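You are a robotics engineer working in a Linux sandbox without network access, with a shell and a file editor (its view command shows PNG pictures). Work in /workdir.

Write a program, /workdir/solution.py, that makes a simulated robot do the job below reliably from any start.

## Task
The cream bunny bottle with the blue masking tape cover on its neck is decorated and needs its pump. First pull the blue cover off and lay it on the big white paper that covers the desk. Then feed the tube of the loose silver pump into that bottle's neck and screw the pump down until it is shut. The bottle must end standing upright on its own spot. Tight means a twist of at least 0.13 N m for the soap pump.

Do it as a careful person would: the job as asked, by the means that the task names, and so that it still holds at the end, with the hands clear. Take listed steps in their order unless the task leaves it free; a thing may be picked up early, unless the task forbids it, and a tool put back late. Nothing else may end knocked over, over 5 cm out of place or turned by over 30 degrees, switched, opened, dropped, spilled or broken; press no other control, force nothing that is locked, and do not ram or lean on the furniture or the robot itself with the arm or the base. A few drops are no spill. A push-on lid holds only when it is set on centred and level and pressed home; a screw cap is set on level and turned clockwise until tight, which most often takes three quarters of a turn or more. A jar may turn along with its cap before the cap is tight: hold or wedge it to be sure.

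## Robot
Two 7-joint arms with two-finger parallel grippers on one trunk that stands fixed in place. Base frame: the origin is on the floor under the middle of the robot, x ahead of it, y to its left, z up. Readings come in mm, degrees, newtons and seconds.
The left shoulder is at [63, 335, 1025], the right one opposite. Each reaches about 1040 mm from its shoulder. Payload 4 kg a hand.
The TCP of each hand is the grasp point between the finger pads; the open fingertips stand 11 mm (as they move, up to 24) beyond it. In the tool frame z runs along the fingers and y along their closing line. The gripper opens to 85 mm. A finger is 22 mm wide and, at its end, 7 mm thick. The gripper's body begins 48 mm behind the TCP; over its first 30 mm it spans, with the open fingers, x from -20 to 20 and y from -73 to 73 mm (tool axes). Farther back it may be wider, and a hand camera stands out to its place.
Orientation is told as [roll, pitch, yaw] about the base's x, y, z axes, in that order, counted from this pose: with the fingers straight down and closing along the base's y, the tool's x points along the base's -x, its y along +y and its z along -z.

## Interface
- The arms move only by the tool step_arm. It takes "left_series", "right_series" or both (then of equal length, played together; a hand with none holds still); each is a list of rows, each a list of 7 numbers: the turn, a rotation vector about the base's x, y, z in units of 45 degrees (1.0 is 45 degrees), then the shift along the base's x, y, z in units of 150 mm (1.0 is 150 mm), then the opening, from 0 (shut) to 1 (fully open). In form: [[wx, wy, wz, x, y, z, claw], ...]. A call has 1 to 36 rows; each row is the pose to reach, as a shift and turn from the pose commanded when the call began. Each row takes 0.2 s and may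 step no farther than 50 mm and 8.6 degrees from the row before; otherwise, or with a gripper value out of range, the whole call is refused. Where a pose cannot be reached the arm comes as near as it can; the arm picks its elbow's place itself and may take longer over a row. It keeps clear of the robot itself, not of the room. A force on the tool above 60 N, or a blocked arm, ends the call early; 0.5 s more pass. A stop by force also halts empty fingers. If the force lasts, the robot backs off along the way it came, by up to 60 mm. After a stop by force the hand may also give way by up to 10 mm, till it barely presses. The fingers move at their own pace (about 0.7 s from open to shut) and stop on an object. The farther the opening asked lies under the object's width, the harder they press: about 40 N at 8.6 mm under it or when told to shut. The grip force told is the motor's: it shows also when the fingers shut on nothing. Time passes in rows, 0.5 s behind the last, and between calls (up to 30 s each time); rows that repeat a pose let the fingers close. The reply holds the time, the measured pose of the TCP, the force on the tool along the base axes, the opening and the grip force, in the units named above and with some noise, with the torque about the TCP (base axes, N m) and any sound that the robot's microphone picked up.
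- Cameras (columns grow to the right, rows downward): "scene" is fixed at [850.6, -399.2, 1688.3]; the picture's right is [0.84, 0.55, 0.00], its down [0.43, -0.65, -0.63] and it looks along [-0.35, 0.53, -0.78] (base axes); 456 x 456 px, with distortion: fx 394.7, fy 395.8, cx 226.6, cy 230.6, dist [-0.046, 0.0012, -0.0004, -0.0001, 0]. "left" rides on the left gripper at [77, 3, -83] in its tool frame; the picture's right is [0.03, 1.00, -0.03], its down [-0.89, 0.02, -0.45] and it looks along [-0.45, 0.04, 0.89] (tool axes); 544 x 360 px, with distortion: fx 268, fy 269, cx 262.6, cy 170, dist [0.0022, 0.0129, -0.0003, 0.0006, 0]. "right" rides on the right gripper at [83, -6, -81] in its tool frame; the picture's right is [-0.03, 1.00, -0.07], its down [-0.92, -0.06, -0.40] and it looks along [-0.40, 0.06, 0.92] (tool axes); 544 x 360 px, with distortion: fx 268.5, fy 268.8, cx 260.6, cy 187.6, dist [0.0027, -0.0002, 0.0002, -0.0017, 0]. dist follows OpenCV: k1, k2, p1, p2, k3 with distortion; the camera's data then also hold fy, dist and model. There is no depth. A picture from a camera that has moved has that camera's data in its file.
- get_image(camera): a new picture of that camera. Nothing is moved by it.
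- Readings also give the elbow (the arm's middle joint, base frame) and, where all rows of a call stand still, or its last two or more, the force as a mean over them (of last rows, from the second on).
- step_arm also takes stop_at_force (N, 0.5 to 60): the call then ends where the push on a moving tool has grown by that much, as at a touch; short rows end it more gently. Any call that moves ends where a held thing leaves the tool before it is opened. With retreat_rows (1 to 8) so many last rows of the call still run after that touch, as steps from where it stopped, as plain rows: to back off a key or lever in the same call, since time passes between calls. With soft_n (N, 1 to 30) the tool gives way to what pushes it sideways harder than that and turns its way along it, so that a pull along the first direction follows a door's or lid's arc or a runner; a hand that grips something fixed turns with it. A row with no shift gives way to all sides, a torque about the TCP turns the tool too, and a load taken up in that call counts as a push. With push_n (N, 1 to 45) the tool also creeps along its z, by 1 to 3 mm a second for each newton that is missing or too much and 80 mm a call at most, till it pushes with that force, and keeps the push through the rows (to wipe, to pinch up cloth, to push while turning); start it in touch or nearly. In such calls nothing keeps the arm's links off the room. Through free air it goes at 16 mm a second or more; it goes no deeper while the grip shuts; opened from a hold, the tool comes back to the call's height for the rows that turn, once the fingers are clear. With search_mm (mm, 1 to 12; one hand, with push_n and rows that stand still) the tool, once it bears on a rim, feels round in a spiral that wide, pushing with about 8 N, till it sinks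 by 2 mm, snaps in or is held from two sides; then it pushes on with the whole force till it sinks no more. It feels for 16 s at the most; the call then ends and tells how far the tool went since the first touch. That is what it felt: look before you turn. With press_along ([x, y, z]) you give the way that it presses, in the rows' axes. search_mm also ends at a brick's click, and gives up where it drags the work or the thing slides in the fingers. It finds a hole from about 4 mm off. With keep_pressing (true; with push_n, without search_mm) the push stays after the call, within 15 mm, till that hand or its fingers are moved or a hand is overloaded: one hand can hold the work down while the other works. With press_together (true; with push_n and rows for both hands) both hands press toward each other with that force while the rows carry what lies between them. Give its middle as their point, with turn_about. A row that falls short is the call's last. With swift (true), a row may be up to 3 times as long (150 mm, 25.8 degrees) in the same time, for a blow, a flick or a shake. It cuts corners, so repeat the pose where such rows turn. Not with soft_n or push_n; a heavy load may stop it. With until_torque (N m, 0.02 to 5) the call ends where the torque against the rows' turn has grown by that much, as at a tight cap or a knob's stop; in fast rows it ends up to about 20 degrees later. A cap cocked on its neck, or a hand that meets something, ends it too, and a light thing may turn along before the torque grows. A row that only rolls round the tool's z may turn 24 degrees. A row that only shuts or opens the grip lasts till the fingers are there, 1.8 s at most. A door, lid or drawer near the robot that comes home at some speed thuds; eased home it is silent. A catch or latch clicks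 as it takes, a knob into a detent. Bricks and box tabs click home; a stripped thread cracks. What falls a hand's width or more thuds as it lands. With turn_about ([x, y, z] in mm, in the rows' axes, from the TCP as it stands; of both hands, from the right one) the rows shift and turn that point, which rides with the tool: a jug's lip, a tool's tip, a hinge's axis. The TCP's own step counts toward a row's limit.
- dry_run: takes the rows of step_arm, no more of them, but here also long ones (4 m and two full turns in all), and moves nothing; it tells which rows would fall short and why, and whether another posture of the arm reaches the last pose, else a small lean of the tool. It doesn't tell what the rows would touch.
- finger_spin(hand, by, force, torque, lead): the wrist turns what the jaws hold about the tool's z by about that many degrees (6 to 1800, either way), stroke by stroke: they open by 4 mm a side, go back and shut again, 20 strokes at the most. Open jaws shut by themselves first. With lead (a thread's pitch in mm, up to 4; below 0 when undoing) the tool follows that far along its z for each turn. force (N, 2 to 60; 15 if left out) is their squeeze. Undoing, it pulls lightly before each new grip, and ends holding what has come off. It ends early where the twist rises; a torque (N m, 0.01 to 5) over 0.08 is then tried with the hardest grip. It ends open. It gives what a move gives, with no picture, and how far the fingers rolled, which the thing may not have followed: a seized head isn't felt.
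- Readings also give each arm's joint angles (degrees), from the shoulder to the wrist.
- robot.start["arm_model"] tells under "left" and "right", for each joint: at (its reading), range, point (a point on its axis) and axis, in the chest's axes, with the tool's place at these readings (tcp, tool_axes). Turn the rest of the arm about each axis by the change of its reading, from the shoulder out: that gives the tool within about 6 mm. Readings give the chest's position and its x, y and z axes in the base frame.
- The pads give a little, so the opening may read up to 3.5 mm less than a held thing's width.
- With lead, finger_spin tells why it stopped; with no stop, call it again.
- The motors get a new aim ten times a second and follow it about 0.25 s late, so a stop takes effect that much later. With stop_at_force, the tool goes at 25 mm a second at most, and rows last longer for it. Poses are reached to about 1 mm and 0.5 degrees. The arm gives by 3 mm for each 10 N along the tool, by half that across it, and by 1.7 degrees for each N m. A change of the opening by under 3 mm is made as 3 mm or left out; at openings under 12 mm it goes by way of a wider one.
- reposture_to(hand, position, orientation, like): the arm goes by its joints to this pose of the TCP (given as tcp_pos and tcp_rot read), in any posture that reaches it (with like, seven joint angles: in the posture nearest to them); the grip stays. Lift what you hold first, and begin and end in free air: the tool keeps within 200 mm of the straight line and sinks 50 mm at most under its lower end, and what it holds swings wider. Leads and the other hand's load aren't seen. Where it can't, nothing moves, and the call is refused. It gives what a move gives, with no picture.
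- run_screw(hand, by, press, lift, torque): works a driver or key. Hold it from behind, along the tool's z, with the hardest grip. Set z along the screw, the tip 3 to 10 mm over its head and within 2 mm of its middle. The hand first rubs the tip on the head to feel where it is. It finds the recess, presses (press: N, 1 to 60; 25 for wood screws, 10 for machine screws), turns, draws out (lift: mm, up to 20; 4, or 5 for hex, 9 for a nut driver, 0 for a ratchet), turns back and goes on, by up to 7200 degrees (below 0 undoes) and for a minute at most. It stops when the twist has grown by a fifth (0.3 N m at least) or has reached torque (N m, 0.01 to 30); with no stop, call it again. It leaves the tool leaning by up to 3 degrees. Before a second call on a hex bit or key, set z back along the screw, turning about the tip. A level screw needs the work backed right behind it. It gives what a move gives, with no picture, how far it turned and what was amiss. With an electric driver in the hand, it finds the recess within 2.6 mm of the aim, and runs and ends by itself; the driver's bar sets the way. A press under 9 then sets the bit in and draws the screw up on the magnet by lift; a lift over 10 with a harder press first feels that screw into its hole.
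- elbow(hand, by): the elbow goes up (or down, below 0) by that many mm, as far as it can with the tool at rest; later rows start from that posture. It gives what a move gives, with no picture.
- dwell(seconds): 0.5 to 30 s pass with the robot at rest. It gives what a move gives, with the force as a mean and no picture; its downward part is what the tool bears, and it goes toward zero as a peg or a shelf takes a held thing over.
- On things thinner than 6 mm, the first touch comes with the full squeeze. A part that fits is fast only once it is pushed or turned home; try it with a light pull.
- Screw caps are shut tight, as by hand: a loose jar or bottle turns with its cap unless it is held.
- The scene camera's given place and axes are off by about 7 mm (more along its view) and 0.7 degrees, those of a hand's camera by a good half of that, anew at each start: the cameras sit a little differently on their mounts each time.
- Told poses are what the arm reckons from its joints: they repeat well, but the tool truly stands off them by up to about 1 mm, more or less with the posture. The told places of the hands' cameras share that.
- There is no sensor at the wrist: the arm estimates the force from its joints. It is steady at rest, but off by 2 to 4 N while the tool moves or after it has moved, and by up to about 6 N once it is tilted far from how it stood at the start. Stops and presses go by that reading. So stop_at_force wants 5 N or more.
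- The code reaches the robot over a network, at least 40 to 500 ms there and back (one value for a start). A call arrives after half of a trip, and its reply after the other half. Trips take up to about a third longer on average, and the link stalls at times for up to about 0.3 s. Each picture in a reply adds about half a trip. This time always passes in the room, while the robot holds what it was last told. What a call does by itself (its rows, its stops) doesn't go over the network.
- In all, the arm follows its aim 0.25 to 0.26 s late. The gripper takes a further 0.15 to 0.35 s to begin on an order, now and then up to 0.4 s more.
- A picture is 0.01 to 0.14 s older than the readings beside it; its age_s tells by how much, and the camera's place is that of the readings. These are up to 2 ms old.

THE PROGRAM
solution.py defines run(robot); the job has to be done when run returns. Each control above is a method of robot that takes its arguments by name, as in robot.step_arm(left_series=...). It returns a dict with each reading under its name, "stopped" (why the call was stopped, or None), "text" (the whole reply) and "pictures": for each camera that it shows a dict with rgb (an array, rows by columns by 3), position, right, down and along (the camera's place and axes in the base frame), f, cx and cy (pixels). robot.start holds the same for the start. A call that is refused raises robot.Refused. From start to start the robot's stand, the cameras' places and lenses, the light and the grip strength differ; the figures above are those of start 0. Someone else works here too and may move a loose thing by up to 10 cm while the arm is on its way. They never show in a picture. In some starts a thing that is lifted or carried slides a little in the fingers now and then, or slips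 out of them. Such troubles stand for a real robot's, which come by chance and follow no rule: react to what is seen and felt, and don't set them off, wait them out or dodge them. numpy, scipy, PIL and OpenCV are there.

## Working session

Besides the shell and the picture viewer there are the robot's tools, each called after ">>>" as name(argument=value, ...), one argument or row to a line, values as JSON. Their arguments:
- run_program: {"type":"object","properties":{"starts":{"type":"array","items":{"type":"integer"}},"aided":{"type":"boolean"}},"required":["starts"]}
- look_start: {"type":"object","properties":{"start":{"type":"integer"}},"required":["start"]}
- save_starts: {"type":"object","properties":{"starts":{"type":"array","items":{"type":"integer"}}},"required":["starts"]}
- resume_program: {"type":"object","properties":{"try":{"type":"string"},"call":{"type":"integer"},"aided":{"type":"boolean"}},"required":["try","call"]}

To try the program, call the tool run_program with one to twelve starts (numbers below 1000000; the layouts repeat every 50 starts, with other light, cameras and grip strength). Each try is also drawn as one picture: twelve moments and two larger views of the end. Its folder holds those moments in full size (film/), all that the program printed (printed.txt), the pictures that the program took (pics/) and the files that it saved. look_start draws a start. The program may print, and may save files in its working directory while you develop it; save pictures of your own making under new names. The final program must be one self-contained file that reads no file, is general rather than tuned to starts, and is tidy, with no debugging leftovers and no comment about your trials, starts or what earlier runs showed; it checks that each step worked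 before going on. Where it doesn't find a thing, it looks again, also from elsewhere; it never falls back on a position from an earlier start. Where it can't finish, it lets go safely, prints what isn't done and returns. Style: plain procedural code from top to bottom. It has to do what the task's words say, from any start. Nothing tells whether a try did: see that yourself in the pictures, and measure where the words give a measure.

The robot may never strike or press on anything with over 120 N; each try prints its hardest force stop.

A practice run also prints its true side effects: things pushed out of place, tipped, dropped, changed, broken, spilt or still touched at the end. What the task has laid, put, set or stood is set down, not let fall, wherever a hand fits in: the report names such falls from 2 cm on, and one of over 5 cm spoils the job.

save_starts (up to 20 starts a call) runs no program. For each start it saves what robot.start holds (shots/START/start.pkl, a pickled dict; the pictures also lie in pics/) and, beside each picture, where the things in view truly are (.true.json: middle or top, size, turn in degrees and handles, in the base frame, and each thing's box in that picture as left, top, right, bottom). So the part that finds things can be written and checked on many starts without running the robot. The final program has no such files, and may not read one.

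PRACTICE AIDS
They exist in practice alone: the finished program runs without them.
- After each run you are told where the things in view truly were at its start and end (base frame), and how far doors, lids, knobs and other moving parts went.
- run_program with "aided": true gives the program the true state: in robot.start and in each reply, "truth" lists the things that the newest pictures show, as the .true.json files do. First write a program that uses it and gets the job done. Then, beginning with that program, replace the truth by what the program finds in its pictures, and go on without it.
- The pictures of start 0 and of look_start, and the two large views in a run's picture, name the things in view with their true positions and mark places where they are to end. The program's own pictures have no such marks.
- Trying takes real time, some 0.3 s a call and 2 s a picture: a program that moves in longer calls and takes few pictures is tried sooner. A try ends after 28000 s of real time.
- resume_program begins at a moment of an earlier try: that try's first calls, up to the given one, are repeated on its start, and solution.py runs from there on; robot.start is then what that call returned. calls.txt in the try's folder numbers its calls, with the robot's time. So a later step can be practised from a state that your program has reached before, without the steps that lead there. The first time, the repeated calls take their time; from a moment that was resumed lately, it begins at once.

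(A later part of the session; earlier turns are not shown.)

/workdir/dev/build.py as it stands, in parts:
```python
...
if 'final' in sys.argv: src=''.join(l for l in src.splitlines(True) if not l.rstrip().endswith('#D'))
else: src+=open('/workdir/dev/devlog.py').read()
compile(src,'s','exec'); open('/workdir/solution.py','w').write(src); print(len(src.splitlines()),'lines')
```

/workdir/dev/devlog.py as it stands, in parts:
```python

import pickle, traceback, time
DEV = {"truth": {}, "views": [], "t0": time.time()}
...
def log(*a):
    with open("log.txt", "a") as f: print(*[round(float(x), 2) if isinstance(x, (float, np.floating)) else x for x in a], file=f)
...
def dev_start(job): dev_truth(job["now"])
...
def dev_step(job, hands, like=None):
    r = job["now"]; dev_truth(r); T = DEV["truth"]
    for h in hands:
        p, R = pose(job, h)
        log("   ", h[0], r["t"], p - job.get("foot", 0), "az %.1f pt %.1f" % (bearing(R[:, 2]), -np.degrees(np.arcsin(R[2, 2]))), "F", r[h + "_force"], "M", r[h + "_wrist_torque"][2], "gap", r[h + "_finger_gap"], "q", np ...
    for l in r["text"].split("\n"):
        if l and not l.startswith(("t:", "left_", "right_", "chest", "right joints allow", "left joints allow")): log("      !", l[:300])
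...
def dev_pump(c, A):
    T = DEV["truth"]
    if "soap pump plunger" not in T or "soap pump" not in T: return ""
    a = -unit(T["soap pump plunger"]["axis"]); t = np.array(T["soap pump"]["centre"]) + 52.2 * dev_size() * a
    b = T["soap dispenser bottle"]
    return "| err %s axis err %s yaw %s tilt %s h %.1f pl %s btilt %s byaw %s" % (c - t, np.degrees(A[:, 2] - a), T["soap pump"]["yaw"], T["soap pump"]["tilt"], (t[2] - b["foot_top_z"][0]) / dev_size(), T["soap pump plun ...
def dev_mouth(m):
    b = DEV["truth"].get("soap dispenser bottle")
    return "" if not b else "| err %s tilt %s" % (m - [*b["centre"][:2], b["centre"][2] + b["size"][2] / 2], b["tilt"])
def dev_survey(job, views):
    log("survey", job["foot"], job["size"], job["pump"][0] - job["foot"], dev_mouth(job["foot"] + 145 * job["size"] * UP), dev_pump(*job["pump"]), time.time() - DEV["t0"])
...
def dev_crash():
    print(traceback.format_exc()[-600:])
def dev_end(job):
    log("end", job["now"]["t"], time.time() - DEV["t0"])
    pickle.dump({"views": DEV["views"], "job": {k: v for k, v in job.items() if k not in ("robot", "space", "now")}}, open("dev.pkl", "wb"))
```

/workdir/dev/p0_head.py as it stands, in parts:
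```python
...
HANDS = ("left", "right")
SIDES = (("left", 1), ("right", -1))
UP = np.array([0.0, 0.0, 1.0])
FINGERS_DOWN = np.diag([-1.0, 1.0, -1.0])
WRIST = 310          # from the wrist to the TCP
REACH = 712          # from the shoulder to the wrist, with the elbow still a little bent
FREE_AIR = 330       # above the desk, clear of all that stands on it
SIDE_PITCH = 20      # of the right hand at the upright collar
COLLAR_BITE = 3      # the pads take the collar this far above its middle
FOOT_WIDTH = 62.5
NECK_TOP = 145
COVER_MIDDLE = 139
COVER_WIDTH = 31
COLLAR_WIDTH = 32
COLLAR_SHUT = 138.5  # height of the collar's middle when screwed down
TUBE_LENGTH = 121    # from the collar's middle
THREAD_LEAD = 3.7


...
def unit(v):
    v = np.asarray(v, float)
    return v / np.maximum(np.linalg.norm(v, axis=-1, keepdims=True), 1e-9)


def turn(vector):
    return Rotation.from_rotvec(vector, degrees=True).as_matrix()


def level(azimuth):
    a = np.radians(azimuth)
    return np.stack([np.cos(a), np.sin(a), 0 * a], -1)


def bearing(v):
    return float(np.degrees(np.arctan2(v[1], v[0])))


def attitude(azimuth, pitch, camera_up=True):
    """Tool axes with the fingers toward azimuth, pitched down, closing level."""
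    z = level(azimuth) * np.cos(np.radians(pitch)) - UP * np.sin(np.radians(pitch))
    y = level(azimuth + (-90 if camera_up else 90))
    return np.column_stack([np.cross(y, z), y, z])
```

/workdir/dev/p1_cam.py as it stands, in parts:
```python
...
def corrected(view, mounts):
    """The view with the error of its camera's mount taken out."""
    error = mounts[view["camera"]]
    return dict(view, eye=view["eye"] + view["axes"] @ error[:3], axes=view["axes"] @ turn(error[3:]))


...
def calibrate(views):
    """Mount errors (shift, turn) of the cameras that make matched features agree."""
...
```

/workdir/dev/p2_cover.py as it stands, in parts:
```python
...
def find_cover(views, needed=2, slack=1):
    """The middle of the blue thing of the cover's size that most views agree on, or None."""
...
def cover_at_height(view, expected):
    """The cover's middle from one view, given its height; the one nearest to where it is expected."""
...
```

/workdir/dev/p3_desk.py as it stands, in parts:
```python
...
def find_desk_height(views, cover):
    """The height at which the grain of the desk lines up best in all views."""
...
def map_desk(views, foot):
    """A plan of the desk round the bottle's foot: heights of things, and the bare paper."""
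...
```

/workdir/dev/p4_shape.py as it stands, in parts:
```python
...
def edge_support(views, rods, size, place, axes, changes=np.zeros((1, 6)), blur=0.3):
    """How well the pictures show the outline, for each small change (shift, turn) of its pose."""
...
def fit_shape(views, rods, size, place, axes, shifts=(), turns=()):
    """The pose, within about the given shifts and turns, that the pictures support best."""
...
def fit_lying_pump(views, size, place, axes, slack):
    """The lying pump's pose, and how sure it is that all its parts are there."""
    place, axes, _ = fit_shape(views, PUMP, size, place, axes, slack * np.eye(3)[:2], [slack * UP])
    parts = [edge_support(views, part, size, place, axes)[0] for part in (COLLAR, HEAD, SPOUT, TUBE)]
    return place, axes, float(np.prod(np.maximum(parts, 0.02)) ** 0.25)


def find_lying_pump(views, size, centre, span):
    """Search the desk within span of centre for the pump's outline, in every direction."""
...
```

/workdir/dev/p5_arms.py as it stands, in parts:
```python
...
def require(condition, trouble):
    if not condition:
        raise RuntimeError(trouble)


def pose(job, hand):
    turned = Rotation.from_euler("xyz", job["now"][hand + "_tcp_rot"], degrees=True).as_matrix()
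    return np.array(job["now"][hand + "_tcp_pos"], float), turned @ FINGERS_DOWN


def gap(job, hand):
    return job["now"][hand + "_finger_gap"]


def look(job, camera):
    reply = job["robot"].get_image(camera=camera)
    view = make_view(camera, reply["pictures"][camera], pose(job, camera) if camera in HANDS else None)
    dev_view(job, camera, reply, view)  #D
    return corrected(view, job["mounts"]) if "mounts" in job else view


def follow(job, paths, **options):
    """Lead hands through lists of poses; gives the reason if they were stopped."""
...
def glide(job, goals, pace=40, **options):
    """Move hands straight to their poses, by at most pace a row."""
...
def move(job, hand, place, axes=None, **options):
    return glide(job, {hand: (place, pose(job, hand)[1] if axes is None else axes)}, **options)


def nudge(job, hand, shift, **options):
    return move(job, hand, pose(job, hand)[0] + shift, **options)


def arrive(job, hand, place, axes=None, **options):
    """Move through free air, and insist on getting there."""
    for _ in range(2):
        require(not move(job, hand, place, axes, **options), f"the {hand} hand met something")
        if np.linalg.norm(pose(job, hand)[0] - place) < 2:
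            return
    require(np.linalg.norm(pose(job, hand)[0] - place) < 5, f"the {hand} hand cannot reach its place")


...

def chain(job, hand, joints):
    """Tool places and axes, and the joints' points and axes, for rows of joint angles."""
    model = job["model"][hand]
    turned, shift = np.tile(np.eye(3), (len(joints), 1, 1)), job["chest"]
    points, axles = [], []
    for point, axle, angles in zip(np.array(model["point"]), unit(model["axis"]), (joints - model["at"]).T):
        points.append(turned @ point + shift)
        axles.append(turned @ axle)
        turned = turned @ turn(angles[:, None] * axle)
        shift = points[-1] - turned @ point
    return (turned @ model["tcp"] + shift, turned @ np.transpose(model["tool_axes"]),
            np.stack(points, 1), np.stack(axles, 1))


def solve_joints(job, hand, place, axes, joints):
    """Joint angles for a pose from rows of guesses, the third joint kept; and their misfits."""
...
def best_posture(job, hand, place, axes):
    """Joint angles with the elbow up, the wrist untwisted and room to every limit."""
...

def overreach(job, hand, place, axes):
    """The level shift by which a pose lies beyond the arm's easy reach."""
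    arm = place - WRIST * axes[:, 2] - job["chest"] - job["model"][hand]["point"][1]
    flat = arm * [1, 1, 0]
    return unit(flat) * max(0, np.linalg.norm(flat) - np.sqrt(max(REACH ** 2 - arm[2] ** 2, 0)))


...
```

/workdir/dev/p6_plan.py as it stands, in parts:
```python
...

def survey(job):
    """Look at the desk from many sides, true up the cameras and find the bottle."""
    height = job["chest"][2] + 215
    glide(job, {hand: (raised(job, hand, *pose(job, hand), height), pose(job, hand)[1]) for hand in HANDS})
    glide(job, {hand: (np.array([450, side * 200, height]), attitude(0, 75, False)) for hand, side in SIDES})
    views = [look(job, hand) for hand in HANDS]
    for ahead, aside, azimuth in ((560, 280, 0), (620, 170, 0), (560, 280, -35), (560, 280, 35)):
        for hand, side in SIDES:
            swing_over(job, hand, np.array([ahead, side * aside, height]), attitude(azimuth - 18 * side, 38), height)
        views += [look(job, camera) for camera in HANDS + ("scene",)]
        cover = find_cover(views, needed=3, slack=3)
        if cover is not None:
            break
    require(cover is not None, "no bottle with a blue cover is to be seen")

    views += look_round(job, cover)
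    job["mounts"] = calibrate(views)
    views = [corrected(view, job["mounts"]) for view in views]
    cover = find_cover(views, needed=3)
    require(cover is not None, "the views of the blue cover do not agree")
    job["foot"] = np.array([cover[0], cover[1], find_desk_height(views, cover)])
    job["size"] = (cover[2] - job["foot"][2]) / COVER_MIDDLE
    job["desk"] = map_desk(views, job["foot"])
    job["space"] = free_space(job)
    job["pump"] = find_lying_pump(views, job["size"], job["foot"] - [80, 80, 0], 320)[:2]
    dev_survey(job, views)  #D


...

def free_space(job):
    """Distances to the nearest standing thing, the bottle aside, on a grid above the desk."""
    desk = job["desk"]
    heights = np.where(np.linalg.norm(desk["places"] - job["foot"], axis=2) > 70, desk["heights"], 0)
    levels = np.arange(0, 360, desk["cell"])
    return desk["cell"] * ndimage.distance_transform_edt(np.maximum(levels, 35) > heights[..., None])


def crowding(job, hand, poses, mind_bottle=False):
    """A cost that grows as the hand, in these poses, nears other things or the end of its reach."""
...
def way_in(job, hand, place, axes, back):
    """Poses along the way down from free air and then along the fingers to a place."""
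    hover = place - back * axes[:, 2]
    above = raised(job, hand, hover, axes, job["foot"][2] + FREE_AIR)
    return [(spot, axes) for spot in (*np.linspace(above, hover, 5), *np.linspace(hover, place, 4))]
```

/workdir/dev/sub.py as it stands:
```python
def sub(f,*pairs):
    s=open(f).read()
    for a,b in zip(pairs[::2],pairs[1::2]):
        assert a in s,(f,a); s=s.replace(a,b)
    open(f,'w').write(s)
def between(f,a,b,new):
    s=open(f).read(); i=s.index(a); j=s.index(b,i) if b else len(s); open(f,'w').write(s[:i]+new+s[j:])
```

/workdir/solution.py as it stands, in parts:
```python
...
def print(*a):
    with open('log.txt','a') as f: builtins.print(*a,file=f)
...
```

```bash
cd /workdir/dev && python3 - <<'E'
from sub import *
sub('p0_head.py','REACH = 712 ','REACH = 722 ','THREAD_LEAD = 3.7\n','THREAD_LEAD = 3.8\nTIGHT = 0.25         # N m; the 0.13 asked for, and a margin for the readings\n')
between('p5_arms.py','def arrive','def chain','''def arrive(job, hand, place, axes=None, within=2, **options):
    """Move through free air, and insist on getting there."""
    for _ in range(2):
        stopped = move(job, hand, place, axes, **options)
        if np.linalg.norm(pose(job, hand)[0] - place) < within:
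            return
        require(not stopped, f"the {hand} hand was {stopped}")
    require(np.linalg.norm(pose(job, hand)[0] - place) < within + 3, f"the {hand} hand cannot reach its place")


def grip(job, hand, opening):
    job["opening"][hand] = opening
    follow(job, {hand: [pose(job, hand)] * 3})
    return gap(job, hand)


def holding(job, hand):
    return gap(job, hand) > job["opening"][hand] + 2.5


''')
between('p5_arms.py','def overreach','','''def overreach(job, hand, place, axes, reach=REACH):
    """The level shift by which a pose lies beyond the arm's reach."""
    arm = place - WRIST * axes[:, 2] - job["chest"] - job["model"][hand]["point"][1]
    flat = arm * [1, 1, 0]
    return unit(flat) * max(0, np.linalg.norm(flat) - np.sqrt(max(reach ** 2 - arm[2] ** 2, 0)))


def raised(job, hand, place, axes, height, reach=REACH):
    place = place + max(0, height - place[2]) * UP
    return place - overreach(job, hand, place, axes, reach)


def swing_over(job, hand, place, axes, height):
    """Go by the joints, at the given height, to above a pose, in the posture that suits it."""
    posture = best_posture(job, hand, place, axes)
    for stride, reach in ((70, REACH - 15), (40, REACH - 50), (25, REACH - 100)):
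        now = np.array(job["now"][hand + "_joint angles"])
        goal = solve_joints(job, hand, raised(job, hand, place, axes, height, reach), axes, [posture])[0][0]
        stages = np.linspace(now, goal, int(np.abs(goal - now).max() / stride) + 2)[1:]
        try:
            for joints, spot, turned in zip(stages, *chain(job, hand, stages)[:2]):
                job["now"] = job["robot"].reposture_to(
                    hand=hand, position=raised(job, hand, spot, turned, height, reach).tolist(), like=joints.tolist(),
                    orientation=Rotation.from_matrix(turned @ FINGERS_DOWN).as_euler("xyz", degrees=True).tolist())
                dev_step(job, [hand], joints)  #D
                require(not job["now"]["stopped"], f"the {hand} hand was {job['now']['stopped']}")
            return
        except job["robot"].Refused:
            log("REFUSED", sys.exc_info()[1], np.round(joints))  #D
            move(job, hand, raised(job, hand, *pose(job, hand), height, reach - 40))
    arrive(job, hand, raised(job, hand, place, axes, height), axes)


def rise(job, hand, load=0):
    """Lift the hand, and what hangs from it by load, above everything on the desk."""
    for height in (190, FREE_AIR + load):
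        if pose(job, hand)[0][2] < job["foot"][2] + height - 5:
            move(job, hand, raised(job, hand, *pose(job, hand), job["foot"][2] + height))


def travel(job, hand, place, axes, load=0):
    rise(job, hand, load)
    swing_over(job, hand, place, axes, job["foot"][2] + FREE_AIR + load)
    arrive(job, hand, place, axes)


def let_go(job, hand):
    """Open the hand, draw it back along its fingers and lift it."""
    grip(job, hand, 85 if hand == "left" else 55)
    if pose(job, hand)[0][2] < job["foot"][2] + 200:
        nudge(job, hand, -45 * pose(job, hand)[1][:, 2], pace=12)
    rise(job, hand)


''')
between('p6_plan.py','def survey','def free_space','''def first_look(job):
    """Raise the hands and turn their cameras about till the blue cover is seen; gives its rough place."""
    height = job["chest"][2] + 215
    glide(job, {hand: (raised(job, hand, *pose(job, hand), height), pose(job, hand)[1]) for hand in HANDS})
    glide(job, {hand: (np.array([450, side * 200, height]), attitude(0, 75, False)) for hand, side in SIDES})
    views = [look(job, hand) for hand in HANDS]
    for ahead, aside, azimuth in ((560, 280, 0), (620, 170, 0), (560, 280, -35), (560, 280, 35)):
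        for hand, side in SIDES:
            swing_over(job, hand, np.array([ahead, side * aside, height]), attitude(azimuth - 18 * side, 38), height)
        views += [look(job, camera) for camera in HANDS + ("scene",)]
        cover = find_cover(views, needed=3, slack=3)
        if cover is not None:
            return cover, views
    raise RuntimeError("no bottle with a blue cover is to be seen")


def look_round(job, centre, sides=SIDES):
    """Views from the hands as they circle high above a point."""
    views = []
    for back, aside, up, azimuth, pitch in ((220, 140, 315, 30, 55), (380, 170, 350, 8, 32), (360, 450, 340, 40, 30),
                                            (230, 330, 320, 5, 55), (130, 450, 280, 60, 32), (80, 240, 260, 45, 45)):
        for hand, side in sides:
            place = centre + [-back, side * aside - 60, up]
            swing_over(job, hand, place, attitude(-side * azimuth, pitch), place[2])
            views.append(look(job, hand))
    return views


def on_bottle(job, height):
    """The point of the bottle's axis at a height given for the standard size."""
    return job["foot"] + height * job["size"] * UP


def survey(job):
    """Look at the desk from many sides; find the bottle, the pump and the free room."""
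    if "mounts" in job:
        views = look_round(job, on_bottle(job, COVER_MIDDLE)) + [look(job, "scene")]
    else:
        cover, views = first_look(job)
        views += look_round(job, cover)
        job["mounts"] = calibrate(views)
        views = [corrected(view, job["mounts"]) for view in views]
    cover = find_cover(views, needed=3)
    require(cover is not None, "the views of the blue cover do not agree")
    job["foot"] = np.array([cover[0], cover[1], find_desk_height(views, cover)])
    job["size"] = (cover[2] - job["foot"][2]) / COVER_MIDDLE
    job["desk"] = map_desk(views, job["foot"])
    job["space"] = free_space(job)
    job["pump"] = find_lying_pump(views, job["size"], job["foot"] - [80, 80, 0], 320)[:2]
    dev_survey(job, views)  #D


def search(job, find, name):
    """Look round for a thing that has gone astray; the left hand leaves the bottle if it is in the way."""
    for _ in range(2):
        sides = SIDES[1:] if holding(job, "left") else SIDES
        place = find(job, look_round(job, on_bottle(job, COVER_MIDDLE), sides) + [look(job, "scene")])
        log("search", name, None if place is None else place - job["foot"])  #D
        if holding(job, "left") and (place is None or place[1] > job["foot"][1] - 60):
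            let_go(job, "left")
        if place is not None:
            return place
    raise RuntimeError(f"the {name} is nowhere to be seen")


''')
E
cat > p7_cover.py <<'E'
# ---------------------------------------------------------------- the bottle and its cover

def cover_near(job, camera, expected, within):
    """The cover's middle if a new picture shows it about where it is expected, else None."""
    seen = cover_at_height(look(job, camera), expected)
    log("cover seen", camera, None if seen is None else seen - expected)  #D
    return seen if seen is not None and np.linalg.norm(seen - expected) < within else None


def bottle_grasp(job, shunned):
    """The left hand's pose at the bottle's foot, from the side that has room."""
    choices = []
    for azimuth in range(-114, -15, 2):
        place, axes = on_bottle(job, 21) - 10 * level(azimuth), attitude(azimuth, 24)
        cost = (crowding(job, "left", way_in(job, "left", place, axes, 45)) + 0.02 * (azimuth + 80) ** 2
                + sum(100 * (abs(azimuth - other) < 20) for other in shunned))
        choices.append((cost, place, axes))
    log("left", min(choices, key=lambda choice: choice[0])[0])  #D
    return min(choices, key=lambda choice: choice[0])[1:]


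def hold_bottle(job):
    """Take the bottle by its foot with the left hand, while the right one watches that it stays put."""
    shunned = []
    for _ in range(4):
        if holding(job, "left"):
            return
        place, axes = bottle_grasp(job, shunned)
        job["left azimuth"], job["mouth"] = bearing(axes[:, 2]), None
        hover = place - 45 * axes[:, 2]
        travel(job, "left", raised(job, "left", hover, axes, job["foot"][2] + 190), axes)
        for goal in (raised(job, "left", hover, axes, job["foot"][2] + 115), hover, place, place):
            if job["covered"] and cover_near(job, "right", on_bottle(job, COVER_MIDDLE), 6) is None:
                break
            move(job, "left", goal, axes, pace=10, stop_at_force=12)
            if np.linalg.norm(pose(job, "left")[0] - goal) > 6:
                shunned.append(job["left azimuth"])
                break
        else:
            if abs(grip(job, "left", 0) - FOOT_WIDTH * job["size"]) < 7:
                return
        let_go(job, "left")
        if job["covered"]:
            survey(job)
    raise RuntimeError("the left hand gets no hold of the bottle")


def cover_grasp(job, cover, azimuth, pitch):
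    axes = attitude(azimuth, pitch)
    return cover + 5.5 * job["size"] * UP - 16 * axes[:, 2], axes


def choose_spot(job, pitch):
    """Cost, place and hand azimuth for setting the cover on bare paper, away from the bottle and the pump."""
    desk, (collar, pump_axes) = job["desk"], job["pump"]
    places, room = desk["places"][::3, ::3].reshape(-1, 3), desk["room"][::3, ::3].ravel()
    pump = collar + np.outer(np.linspace(-125, 45, 12) * job["size"], pump_axes[:, 2])
    to_pump = np.linalg.norm(places[:, None] - pump, axis=2).min(1)
    to_bottle = np.linalg.norm(places - job["foot"], axis=1)
    costs = (2 * np.maximum(0, 45 - room) + 2 * np.maximum(0, 65 - to_pump) + 0.1 * to_bottle
             + 2 * np.maximum(0, 50 - desk["paper"][::3, ::3].ravel()))
    usable = (room > 12) & (to_bottle > 90) & ((places - job["foot"]) @ level(job["left azimuth"]) > 0)
    choices = []
    for spot, cost in zip(places[usable] + 10 * job["size"] * UP, costs[usable]):
        for azimuth in range(-15, 61, 15):
            poses = [cover_grasp(job, spot + k * UP, azimuth, pitch) for k in (0, 60)]
            choices.append((cost + crowding(job, "right", poses, True) + 0.1 * abs(azimuth - 25), spot, azimuth))
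    require(choices, "the paper has no free spot for the cover")
    return min(choices, key=lambda choice: choice[0])


def ease_off(job):
    """Draw the gripped cover up, never far ahead of how far it has come; true once it is free."""
    bottom, asked = pose(job, "right")[0][2], 0
    for _ in range(60):
        risen = pose(job, "right")[0][2] - bottom
        if risen > 36 or not holding(job, "right"):
            return risen > 36
        step = np.clip(risen + 9 - asked, 0, 6)
        asked += step
        if nudge(job, "right", step * UP, pace=1.5):
            asked = pose(job, "right")[0][2] - bottom
    nudge(job, "right", -min(asked, 15) * UP, pace=1.5)
    return False


def pull_cover(job):
    """Pull the cover straight up off the neck; gives the hand's pitch."""
    hold_bottle(job)
    cover, choices = on_bottle(job, COVER_MIDDLE), []
    for pitch in (35, 45):
        spot_cost = choose_spot(job, pitch)[0]
        for azimuth in np.arange(job["left azimuth"] + 75, 91, 5):
            place, axes = cover_grasp(job, cover, azimuth, pitch)
            cost = crowding(job, "right", way_in(job, "right", place, axes, 60) + [(place + 45 * UP, axes)])
            choices.append((cost + spot_cost + 0.3 * abs(azimuth - 35) - 0.5 * pitch, azimuth, pitch))
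    _, azimuth, pitch = min(choices)
    log("cover", min(choices))  #D
    place, axes = cover_grasp(job, cover, azimuth, pitch)
    job["opening"]["right"] = 60
    travel(job, "right", place - 60 * axes[:, 2], axes)
    seen = cover_near(job, "right", cover, 20)
    job["covered"] = seen is not None
    require(job["covered"], "the cover is not on the neck")
    arrive(job, "right", place + np.clip(seen - cover, -3, 3), axes, pace=15)
    require(abs(grip(job, "right", 0) - COVER_WIDTH * job["size"]) < 5, "the fingers missed the cover")
    require(ease_off(job), "the cover did not come off in the fingers")
    job["covered"] = False
    return pitch


def lost_cover(job, views):
    return find_cover(views, slack=1.5)


def pick_cover_up(job):
    """Find the cover where it has fallen and take it again; gives the hand's pitch."""
    cover = search(job, lost_cover, "cover")
    cost, azimuth, pitch = min(
        (crowding(job, "right", way_in(job, "right", *cover_grasp(job, cover, azimuth, pitch), 70), True)
         + 0.1 * abs(azimuth - 25) + abs(pitch - 45), azimuth, pitch)
        for azimuth, pitch in itertools.product(range(-60, 121, 10), (30, 35, 45, 55)))
    require(cost < 150, "the cover lies out of reach")
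    place, axes = cover_grasp(job, cover, azimuth, pitch)
    job["opening"]["right"] = 60
    travel(job, "right", place - 70 * axes[:, 2], axes)
    cover = cover_near(job, "right", cover, 20)
    require(cover is not None, "the cover has moved on")
    arrive(job, "right", *cover_grasp(job, cover, azimuth, pitch), within=5, pace=10, stop_at_force=12)
    require(grip(job, "right", 0) > 12, "the fingers missed the cover")
    nudge(job, "right", 30 * UP, pace=10)
    return pitch


def cover_on_paper(job):
    cell = (job["cover"] - job["desk"]["corner"])[:2, None] / job["desk"]["cell"]
    return ndimage.map_coordinates(job["desk"]["paper"], cell, order=1)[0] > 10


def set_down(job, place, axes):
    """Lower what the right hand holds till it touches the desk, and leave it there."""
    for height in (60, 16):
        arrive(job, "right", place + height * UP, axes, pace=20)
        require(holding(job, "right"), "it slipped out of the fingers")
    move(job, "right", place - 12 * UP, axes, pace=1.5, stop_at_force=7)
    require(holding(job, "right"), "it slipped out of the fingers")
    grip(job, "right", 55)
    nudge(job, "right", 50 * UP, pace=15)


def move_cover(job):
    """Take the cover, from the neck or from where it fell, and lay it on the paper."""
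    pitch = pull_cover(job) if job["covered"] else pick_cover_up(job)
    _, spot, azimuth = choose_spot(job, pitch)
    log("spot", _, spot - job["foot"], azimuth)  #D
    here, (place, axes) = pose(job, "right")[0], cover_grasp(job, spot, azimuth, pitch)
    above = raised(job, "right", place, axes, here[2])
    if crowding(job, "right", [(each, axes) for each in np.linspace(here, above, 6)], here[2] < spot[2] + 100) > 10:
        travel(job, "right", place + 60 * UP, axes)
    else:
        arrive(job, "right", above, axes, pace=25)
    set_down(job, place, axes)
    job["cover"] = cover_near(job, "right", spot, 40)
    require(job["cover"] is not None and cover_on_paper(job), "the cover did not stay on the paper")


E
cat > p8_pump.py <<'E'
# ---------------------------------------------------------------- setting the pump in

def collar_grasp(collar, azimuth, back=0.0):
    """The right hand's pose at the upright collar, or drawn back from it."""
    axes = attitude(azimuth, SIDE_PITCH)
    return collar + (COLLAR_BITE + 0.25 * back) * UP - back * level(azimuth) - 13 * axes[:, 2], axes


def choose_stroke(job):
    """The azimuths between which the right hand has room to swing round the neck."""
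    collar = on_bottle(job, COLLAR_SHUT)
    azimuths = np.arange(round(job["left azimuth"]) + 80, 96, 3)
    costs = [crowding(job, "right", [collar_grasp(collar, a, back) for back in (0, 20, 40)]
                      + [collar_grasp(collar + 70 * level(a - 90) + 50 * UP, a, 30)]) for a in azimuths]
    spans = [(max(costs[i:j + 1]) - 0.6 * (azimuths[j] - azimuths[i]) + 0.004 * (azimuths[j] + azimuths[i] - 80) ** 2, j, i)
             for i, j in itertools.combinations(range(len(azimuths)), 2) if 20 <= azimuths[j] - azimuths[i] <= 54]
    _, first, last = min(spans)
    log("stroke", azimuths[first], azimuths[last], azimuths[0], np.round(costs))  #D
    return float(azimuths[first]), float(azimuths[last])


def measure_mouth(job):
    """Find the middle of the open mouth with the hand turned as it will be to set the pump in."""
    mouth = on_bottle(job, NECK_TOP)
    place, axes = collar_grasp(mouth, job["stroke"][0])
    job["opening"]["right"] = 85
    travel(job, "right", place + 60 * UP - 50 * axes[:, 2], axes)
    views = [look(job, "right")]
    for shift in (50 * UP - 60 * level(job["stroke"][0] + 50), 12 * UP):
        arrive(job, "right", place + shift, axes, pace=25)
        views.append(look(job, "right"))
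    found, _, support = max((fit_shape(views, NECK, job["size"], mouth, np.eye(3), slack * np.eye(3)) for slack in (2, 5)),
                            key=lambda fit: fit[2])
    log("mouth", found - mouth, support, dev_mouth(found))  #D
    require(support > 0.3, "the open mouth is not to be made out")
    return found


def pump_grasp(collar, pump_axes):
    axes = attitude(bearing(-pump_axes[:, 2]), 91 - SIDE_PITCH, False)
    return collar + COLLAR_BITE * pump_axes[:, 2] - 13 * axes[:, 2], axes


def lost_pump(job, views):
    collar, pump_axes, support = find_lying_pump(views, job["size"], job["foot"] - [80, 80, 0], 380)
    log("lost pump", support, dev_pump(collar, pump_axes))  #D
    if support < 0.2:
        return None
    job["pump"] = collar, pump_axes
    return collar


def pick_pump(job):
    """Take the lying pump by its collar, so that it hangs upright from a hand at the side."""
    job["opening"]["right"], views = 60, []
    place, axes = pump_grasp(*job["pump"])
    log("pick", crowding(job, "right", way_in(job, "right", place, axes, 60), True))  #D
    travel(job, "right", raised(job, "right", place, axes, place[2] + 150), axes)
    for height in (60, 20, 0):
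        views = views[-1:] + [look(job, "right")]
        collar, pump_axes, support = fit_lying_pump(views, job["size"], *job["pump"], 2)
        log("pump seen", collar - job["pump"][0], support, edge_support(views[-1:], PUMP, job["size"], collar, pump_axes)[0], dev_pump(collar, pump_axes))  #D
        require(support > 0.2 and edge_support(views[-1:], PUMP, job["size"], collar, pump_axes)[0] > 0.25,
                "the pump is not where it lay")
        job["pump"] = collar, pump_axes
        place, axes = pump_grasp(collar, pump_axes)
        arrive(job, "right", place + height * UP, axes, pace=10 + height / 3)
    job["collar width"] = grip(job, "right", 0)
    if abs(job["collar width"] - COLLAR_WIDTH * job["size"]) > 4:
        grip(job, "right", 60)
        raise RuntimeError("the fingers missed the pump's collar")
    place, axes = pose(job, "right")
    job["held"] = (collar - place) @ axes * [1, 0, 1], axes.T @ pump_axes
    nudge(job, "right", 60 * UP, pace=12)


def held_pump(job):
    """Collar and axes of the pump in the right hand."""
    place, axes = pose(job, "right")
    return place + axes @ job["held"][0], axes @ job["held"][1]


def measure_held_pump(job):
    """See how the pump sits in the right hand, where it may have slid."""
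    require(holding(job, "right"), "the pump slipped out of the fingers")
    place, axes = pose(job, "right")
    views, (collar, pump_axes) = [look(job, "right")], held_pump(job)
    log("held before", dev_pump(collar, pump_axes))  #D
    fits = [fit_shape(views, PUMP, job["size"], collar, pump_axes, axes.T * [[slack], [0.7], [slack]],
                      [1.5 * slack * axes[:, 1], 2 * slack * pump_axes[:, 2]]) for slack in (1.2, 4, 8)]
    collar, pump_axes, support = fits[int(np.argmax([fit[2] for fit in fits] + np.array([0.04, 0, 0])))]
    log("held", job["held"][0], (collar - place) @ axes, np.array([fit[2] for fit in fits]), dev_pump(collar, pump_axes))  #D
    require(support > 0.2, "the pump is not to be made out in the hand")
    job["held"] = (collar - place) @ axes, axes.T @ pump_axes


def upright_pose(job, collar):
    """The right hand's pose that holds the pump upright with its collar at a place."""
    offset, held_axes = job["held"]
    pitch = np.degrees(np.arctan2(-held_axes[2, 2], held_axes[0, 2]))
    require(-10 < pitch - SIDE_PITCH < 20, "the pump has swung round in the fingers")
    axes = attitude(job["stroke"][0], pitch)
    return collar - axes @ offset, axes


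def feed_tube(job):
    """Hang the pump over the mouth and lower the tube through it."""
    mouth, length = job["mouth"], TUBE_LENGTH * job["size"]
    travel(job, "right", *upright_pose(job, mouth + (length + 30) * UP), load=70)
    for aside in (0, 0, 5, -5):
        for height in (25, 10):
            measure_held_pump(job)
            arrive(job, "right", *upright_pose(job, mouth + (length + height) * UP + aside * level(job["stroke"][0])), pace=10)
        if not nudge(job, "right", -40 * UP, pace=3, stop_at_force=7):
            measure_held_pump(job)
            collar, pump_axes = held_pump(job)
            log("tube off", np.linalg.norm(np.cross(mouth - collar, pump_axes[:, 2])))  #D
            if np.linalg.norm(np.cross(mouth - collar, pump_axes[:, 2])) < 11:
                stopped = move(job, "right", *upright_pose(job, mouth + 40 * UP), pace=5, stop_at_force=8)
                if not stopped or not holding(job, "right"):
                    return
        nudge(job, "right", (mouth[2] + length + 25 - held_pump(job)[0][2]) * UP, pace=10)
    raise RuntimeError("the tube does not go into the neck")


def insert_pump(job):
    """Fetch the pump and feed its tube into the neck, till the collar rests on it."""
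    if job["pump astray"]:
        search(job, lost_pump, "pump")
    hold_bottle(job)
    if job["mouth"] is None:
        job["stroke"] = choose_stroke(job)
        job["mouth"] = measure_mouth(job)
    job["pump astray"] = True
    pick_pump(job)
    try:
        feed_tube(job)
    except RuntimeError:
        if holding(job, "right"):
            place, axes = pump_grasp(*job["pump"])
            travel(job, "right", place + 100 * UP, axes, load=70)
            set_down(job, place, axes)
        raise
    if holding(job, "right"):
        measure_held_pump(job)
        move(job, "right", *upright_pose(job, job["mouth"] + 30 * UP), pace=4, stop_at_force=8)
        move(job, "right", *upright_pose(job, job["mouth"] - 8 * UP), pace=1.5, stop_at_force=7)
    job["pump"] = job["mouth"], held_pump(job)[1]
    if holding(job, "right"):
        seat_collar(job)


def seat_collar(job):
    """Press the gripped collar lightly and feel round till it sinks onto the thread."""
    log("depth", (held_pump(job)[0] - job["mouth"]) / job["size"])  #D
    if held_pump(job)[0][2] > job["mouth"][2]:
        follow(job, {"right": [pose(job, "right")] * 3}, push_n=8, search_mm=4, press_along=[0, 0, -1])
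    else:
        nudge(job, "right", -6 * UP, pace=1, stop_at_force=6)
    job["pump"], job["turned"] = held_pump(job), 0
    look(job, "right"); log("depth", (held_pump(job)[0] - job["mouth"]) / job["size"], dev_pump(*job["pump"]))  #D


# ---------------------------------------------------------------- screwing it down

def measure_standing_pump(job):
    """See the pump on the neck; gives the angle of its spout from the hand, clockwise."""
    views, (collar, expected) = [look(job, "right")], job["pump"]
    collar = fit_shape(views, COLLAR + HEAD, job["size"], collar, np.eye(3), np.diag([1.5, 1.5, 3]))[0]
    spout = max(range(0, 360, 3), key=lambda a: edge_support(views, SPOUT, job["size"], collar, turn(a * UP), blur=1)[0]
                + 0.05 * level(a) @ expected[:, 0])
    collar, axes, support = fit_shape(views, COLLAR + HEAD + SPOUT, job["size"], collar, turn(spout * UP), np.eye(3), np.diag([1, 1, 3]))
    log("standing", collar - job["mouth"], support, edge_support(views, SPOUT, job["size"], collar, axes)[0], wrapped(bearing(expected[:, 0]) - bearing(axes[:, 0])), dev_pump(collar, axes))  #D
    require(support > 0.22, "the pump is not to be seen on the neck")
    job["turned"] += wrapped(bearing(expected[:, 0]) - bearing(axes[:, 0]))
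    job["pump"] = collar, axes
    return wrapped(job["stroke"][0] + 180 - bearing(axes[:, 0]))


def note_turn(job, angle):
    job["turned"] += angle
    job["pump"] = job["pump"][0] - THREAD_LEAD * angle / 360 * UP, turn(-angle * UP) @ job["pump"][1]


def twist(job, hand):
    """The torque about the bottle's axis that a hand feels."""
    lever = (pose(job, hand)[0] - job["mouth"]) / 1000
    return job["now"][hand + "_wrist_torque"][2] + np.cross(lever, job["now"][hand + "_force"])[2]


def twist_between_hands(job):
    """The clockwise torque from pump to bottle, with the offset that the readings have in this pose."""
    readings = []
    for _ in range(4):
        job["now"] = job["robot"].dwell(seconds=0.5)
        readings += [twist(job, "right"), -twist(job, "left")]
    log("twists", np.array(readings))  #D
    return np.mean(readings)


def turn_collar(job, angle, **options):
    """Swing the gripping hand clockwise round the neck; gives the reason if it was stopped."""
    place, axes = pose(job, "right")
    centre = place + axes @ (job["held"][0] * [1, 0, 1])
    path = [(centre + turn(-a * UP) @ (place - centre) - THREAD_LEAD * a / 360 * UP, turn(-a * UP) @ axes)
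            for a in np.linspace(0, angle, int(abs(angle) / 1.5) + 2)[1:]]
    stopped = follow(job, {"right": path}, **options)
    note_turn(job, bearing(axes[:, 2]) - bearing(pose(job, "right")[1][:, 2]))
    log("turned", job["turned"], twist(job, "left"), twist(job, "right"), job["now"]["left_force"], job["now"]["right_gripper_force"])  #D
    return stopped


def push_spout_past(job):
    """Push the spout round with the shut fingertips, past the side from which the hand grips."""
    azimuth, (collar, pump_axes) = job["stroke"][0], job["pump"]
    axes, toward, left = attitude(azimuth, SIDE_PITCH), -level(azimuth), level(azimuth + 90)
    hub = collar + 39 * job["size"] * UP - 24 * axes[:, 2]
    arc = [(33 * np.cos(a), (33 if a > 0 else 70) * np.sin(a) - 8) for a in np.radians(np.arange(-60, 69, 4))]
    path = [(hub + out * toward + across * left, axes) for out, across in arc]
    arrive(job, "right", *collar_grasp(collar, azimuth, 62), pace=12)
    job["opening"]["right"] = 0
    arrive(job, "right", path[0][0] + 45 * toward, axes, pace=12)
    arrive(job, "right", path[0][0], axes, pace=10)
    follow(job, {"right": path}, stop_at_force=10)
    note_turn(job, wrapped(bearing(pump_axes[:, 0]) - azimuth - 120))
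    nudge(job, "right", 25 * toward - 5 * left, pace=10)


def stand_back(job):
    """Draw the open hand off the collar and swing it back to where a stroke begins."""
    collar, first, azimuth = job["pump"][0], job["stroke"][0], bearing(pose(job, "right")[1][:, 2])
    grip(job, "right", job["collar width"] + 14)
    if pose(job, "right")[0][2] > collar[2] + 60:
        place, axes = collar_grasp(collar, first, 75)
        travel(job, "right", place, axes)
        azimuth = first
    move(job, "right", *collar_grasp(collar, azimuth, 38), pace=15)
    follow(job, {"right": [collar_grasp(collar, a, 38) for a in np.linspace(azimuth, first, 10)]})


def take_collar(job):
    """Grip the collar anew where a stroke begins, with the spout out of the way."""
    for _ in range(3):
        stand_back(job)
        if abs(measure_standing_pump(job)) > 52:
            break
        push_spout_past(job)
    else:
        raise RuntimeError("the spout stays in the hand's way")
    collar, pump_axes = job["pump"]
    arrive(job, "right", *collar_grasp(collar, job["stroke"][0]), pace=12)
    require(abs(grip(job, "right", job["collar width"] - job["squeeze"]) - job["collar width"]) < 3, "the fingers missed the collar")
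    place, axes = pose(job, "right")
    job["held"] = (collar - place) @ axes, axes.T @ pump_axes


def screw_stroke(job):
    """Turn the collar by one swing of the hand; gives the torque if it came to a stop, else 0."""
    swing, slack = job["stroke"][0] - job["stroke"][1], twist(job, "left")
    parts = int(np.ceil(swing / 18))
    for _ in range(parts):
        if turn_collar(job, swing / parts, until_torque=0.5) or slack - twist(job, "left") > TIGHT:
            turn_collar(job, 4)
            if slack - twist(job, "left") > TIGHT / 2:
                loaded = twist_between_hands(job)
                grip(job, "right", job["collar width"] + 14)
                return loaded - twist_between_hands(job)
    return 0


def screw_pump(job):
    """Turn the collar clockwise, stroke by stroke, till it is down and bears the torque."""
    for _ in range(30):
        if not holding(job, "right"):
            take_collar(job)
        if job["pump"][0][2] > job["mouth"][2] + 2 or job["turned"] > 600:
            seat_collar(job)
        torque = screw_stroke(job)
        expected = job["turned"]
        stand_back(job)
        measure_standing_pump(job)
        log("STROKE", torque, job["turned"], expected)  #D
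        if torque > TIGHT and job["pump"][0][2] < job["mouth"][2] - (1 if job["turned"] > 250 else 5):
            print(f"The pump is shut after {job['turned']:.0f} degrees, with {torque:.2f} N m.")
            return
        if torque > TIGHT:
            take_collar(job)
            turn_collar(job, -20)
            seat_collar(job)
        elif job["turned"] < expected - 12:
            job["squeeze"] += 4
    raise RuntimeError("the pump does not come tight")


E
cat > p9_run.py <<'E'
# ---------------------------------------------------------------- the job

def leave_bottle(job):
    """Take the left hand away, and see that the bottle stands and the cover still lies on the paper."""
    let_go(job, "left")
    measure_standing_pump(job)
    require(np.linalg.norm(job["pump"][0] - on_bottle(job, COLLAR_SHUT)) < 15, "the bottle is off its spot")
    let_go(job, "right")


def keep_trying(job, step, tries):
    for _ in range(tries - 1):
        try:
            return step(job)
        except (RuntimeError, job["robot"].Refused) as trouble:
            print("Trying again:", trouble)
            log("TROUBLE", trouble)  #D
            let_go(job, "right")
    return step(job)


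def clear_away(job):
    """Let go with both hands and draw them back to the robot."""
    for hand, side in reversed(SIDES):
        try:
            let_go(job, hand)
            height = job["chest"][2] + 205
            swing_over(job, hand, np.array([300, side * 250, height]), attitude(0, 85), height)
        except (RuntimeError, job["robot"].Refused) as trouble:
            print("Not fully drawn back:", trouble)


def run(robot):
    warnings.simplefilter("ignore")
    job = {"robot": robot, "now": robot.start, "model": robot.start["arm_model"],
           "chest": np.array(robot.start["chest position"], float), "opening": {"left": 85, "right": 85},
           "covered": True, "pump astray": False, "turned": 0, "squeeze": 6}
    dev_start(job)  #D
    steps = [("finding the bottle", survey, 1), ("laying the cover on the paper", move_cover, 6),
             ("feeding the pump into the neck", insert_pump, 6), ("screwing the pump shut", screw_pump, 3),
             ("leaving the bottle upright on its spot", leave_bottle, 1)]
    try:
        while steps:
            keep_trying(job, *steps[0][1:])
            steps.pop(0)
        print("Done.")
    except (RuntimeError, robot.Refused) as trouble:
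        print(f"Stopped, as {trouble}. Not done: " + "; ".join(step[0] for step in steps) + ".")
    except Exception:  #D
        dev_crash()  #D
    if "foot" in job:
        clear_away(job)
    dev_end(job)  #D
E
python3 - <<'E'
from sub import *
sub('p0_head.py','def attitude','def wrapped(angle):\n    return (angle + 180) % 360 - 180\n\n\ndef attitude')
sub('p2_cover.py','else None\ndef cover_at','else None\n\n\ndef cover_at')
sub('devlog.py','import pickle,','import sys, pickle,')
E
python3 build.py; python3 -m pyflakes ../solution.py
```

```text
1280 lines
python3.13: No module named pyflakes
```

>>> run_program(
  starts=[0,14,40,10,49,33,24,28],
  aided=true,
)

```text
start 0: the program ran to its end; ended at 427 s after 224 calls; force stops 0; side effects: none; picture: runs/018_start0/film.png
truly, at the start (base frame, mm): soap dispenser bottle middle [841.0, 101.0, 892.0], turned -87.0 degrees; glitter jar lid middle [617.0, 125.0, 936.0], turned -86.0 degrees; glitter jar middle [617.0, 125.0, 876.0], turned -86.0 degrees
truly, at the end (base frame, mm): soap dispenser bottle middle [840.0, 100.0, 892.0], turned -87.0 degrees; glitter jar lid middle [617.0, 125.0, 936.0], turned -86.0 degrees
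truly, parts that move: soap pump plunger slides from 0 (shut) to 13 (open) mm: -0 at the start, -0 to -0 on the way, -0 at the end
The pump is shut after 360 degrees, with 0.38 N m.
Done.

start 14: the program ran to its end; ended at 544 s after 286 calls; force stops 0; side effects: none; picture: runs/018_start14/film.png
truly, at the start (base frame, mm): soap dispenser bottle middle [797.0, 47.0, 781.0], turned -89.0 degrees; kitchen roll middle [609.0, 65.0, 818.0], turned -89.0 degrees; funnel middle [533.0, -346.0, 766.0], turned 19.0 degrees; soap pump plunger middle [649.0, -133.0, 725.0], slid to -0.0 (shut 0.0, open 11.0); masking tape cover middle [797.0, 47.0, 845.0], turned -89.0 degrees; soap pump middle [734.0, -129.0, 725.0], turned -87.0 degrees; flat paintbrush middle [743.0, 166.0, 715.0], turned 7.0 degrees
truly, at the end (base frame, mm): soap dispenser bottle middle [797.0, 46.0, 781.0], turned -89.0 degrees
truly, parts that move: soap pump plunger slides from 0 (shut) to 11 (open) mm: -0 at the start, -0 to -0 on the way, -0 at the end
The pump is shut after 364 degrees, with 0.58 N m.
Done.

start 40: the program ran to its end; ended at 355 s after 173 calls; force stops 0; side effects: none; picture: runs/018_start40/film.png
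truly, at the start (base frame, mm): soap dispenser bottle middle [786.0, 72.0, 871.0], turned -94.0 degrees; kitchen roll middle [545.0, -319.0, 912.0], turned -35.0 degrees; glitter jar lid middle [616.0, 69.0, 913.0], turned 66.0 degrees; soap pump plunger middle [604.0, -116.0, 809.0], slid to -0.0 (shut 0.0, open 12.0); wood stain jar lid middle [678.0, 214.0, 917.0], turned 91.0 degrees; glitter jar middle [616.0, 69.0, 855.0], turned 66.0 degrees
truly, at the end (base frame, mm): soap dispenser bottle middle [785.0, 67.0, 871.0], turned -89.0 degrees; kitchen roll middle [545.0, -319.0, 912.0], turned -35.0 degrees
truly, parts that move: soap pump plunger slides from 0 (shut) to 12 (open) mm: -0 at the start, -0 to 0.1 on the way, -0 at the end
Trying again: the right hand was stopped in row 3 (right hand): the arm was blocked; the commanded pose is now the measured one
Trying again: the pump is not to be seen on the neck
Stopped, as the pump is not to be seen on the neck. Not done: screwing the pump shut; leaving the bottle upright on its spot.

start 10: the program ran to its end; ended at 438 s after 209 calls; force stops 0; side effects: none; picture: runs/018_start10/film.png
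truly, at the start (base frame, mm): soap dispenser bottle middle [680.0, 111.0, 861.0], turned -89.0 degrees; wood stain jar lid middle [583.0, 226.0, 907.0], turned -69.0 degrees; soap pump plunger middle [515.0, -90.0, 799.0], slid to -0.0 (shut 0.0, open 12.0); soap pump middle [609.0, -89.0, 799.0], turned -89.0 degrees; wood stain jar middle [584.0, 226.0, 847.0], turned -69.0 degrees; masking tape cover middle [680.0, 111.0, 931.0], turned -89.0 degrees
truly, at the end (base frame, mm): soap dispenser bottle middle [680.0, 111.0, 861.0], turned -90.0 degrees; wood stain jar lid middle [583.0, 226.0, 907.0], turned -69.0 degrees
truly, parts that move: soap pump plunger slides from 0 (shut) to 12 (open) mm: -0 at the start, -0 to -0 on the way, -0 at the end
The pump is shut after 361 degrees, with 0.54 N m.
Done.

start 49: the program ran to its end; ended at 513 s after 245 calls; force stops 0; side effects: none; picture: runs/018_start49/film.png
truly, at the start (base frame, mm): soap dispenser bottle middle [769.0, 45.0, 771.0], turned -93.0 degrees; soap pump plunger middle [607.0, -127.0, 715.0], slid to -0.0 (shut 0.0, open 11.0); soap pump middle [692.0, -132.0, 715.0], turned -93.0 degrees; frog money bank middle [612.0, 216.0, 752.0], turned 151.0 degrees; masking tape cover middle [769.0, 45.0, 836.0], turned -93.0 degrees; funnel middle [768.0, -324.0, 759.0], turned 27.0 degrees
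truly, at the end (base frame, mm): soap dispenser bottle middle [769.0, 45.0, 771.0], turned -96.0 degrees
truly, parts that move: soap pump plunger slides from 0 (shut) to 11 (open) mm: -0 at the start, -0 to -0 on the way, -0 at the end
The pump is shut after 362 degrees, with 1.11 N m.
Done.

start 33: the program ran to its end; ended at 496 s after 239 calls; force stops 0; side effects: none; picture: runs/018_start33/film.png
truly, at the start (base frame, mm): soap dispenser bottle middle [831.0, 46.0, 776.0], turned -90.0 degrees; kitchen roll middle [595.0, 62.0, 813.0], turned -120.0 degrees; soap pump plunger middle [679.0, -131.0, 720.0], slid to -0.0 (shut 0.0, open 11.0); soap pump middle [764.0, -129.0, 720.0], turned -88.0 degrees
truly, at the end (base frame, mm): soap dispenser bottle middle [830.0, 45.0, 776.0], turned -91.0 degrees
truly, parts that move: soap pump plunger slides from 0 (shut) to 11 (open) mm: -0 at the start, -0 to -0 on the way, -0 at the end
The pump is shut after 361 degrees, with 0.51 N m.
Done.

start 24: the program ran to its end; ended at 410 s after 214 calls; force stops 0; side effects: none; picture: runs/018_start24/film.png
truly, at the start (base frame, mm): soap dispenser bottle middle [838.0, -34.0, 767.0], turned -96.0 degrees; wood stain jar lid middle [561.0, -149.0, 812.0], turned -21.0 degrees; wood stain jar middle [561.0, -149.0, 756.0], turned -21.0 degrees; glitter jar lid middle [581.0, -10.0, 809.0], turned 139.0 degrees; glitter jar middle [581.0, -10.0, 755.0], turned 139.0 degrees; soap pump plunger middle [669.0, -193.0, 711.0], slid to -0.0 (shut 0.0, open 11.0); soap pump middle [754.0, -200.0, 711.0], turned -94.0 degrees
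truly, at the end (base frame, mm): soap dispenser bottle middle [837.0, -32.0, 767.0], turned -98.0 degrees
truly, parts that move: soap pump plunger slides from 0 (shut) to 11 (open) mm: -0 at the start, -0 to -0 on the way, -0 at the end; ink pad lid turns from 0 (shut) to 180 (open) degrees: 180 at the start, 180 to 180 on the way, 180 at the end
The pump is shut after 362 degrees, with 0.84 N m.
Done.

start 28: the program ran to its end; ended at 442 s after 241 calls; force stops 0; side effects: none; picture: runs/018_start28/film.png
truly, at the start (base frame, mm): soap dispenser bottle middle [759.0, 146.0, 893.0], turned -88.0 degrees; glitter jar lid middle [606.0, 154.0, 937.0], turned -136.0 degrees; soap pump plunger middle [590.0, -70.0, 828.0], slid to -0.0 (shut 0.0, open 13.0); soap pump middle [689.0, -67.0, 828.0], turned -88.0 degrees; glitter jar middle [606.0, 154.0, 877.0], turned -136.0 degrees; masking tape cover middle [759.0, 146.0, 968.0], turned -88.0 degrees; flat paintbrush middle [657.0, 379.0, 816.0], turned 12.0 degrees
truly, at the end (base frame, mm): soap dispenser bottle middle [758.0, 145.0, 893.0], turned -89.0 degrees; glitter jar lid middle [606.0, 154.0, 937.0], turned -136.0 degrees
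truly, parts that move: soap pump plunger slides from 0 (shut) to 13 (open) mm: -0 at the start, -0 to -0 on the way, -0 at the end
The pump is shut after 362 degrees, with 0.62 N m.
Done.
```

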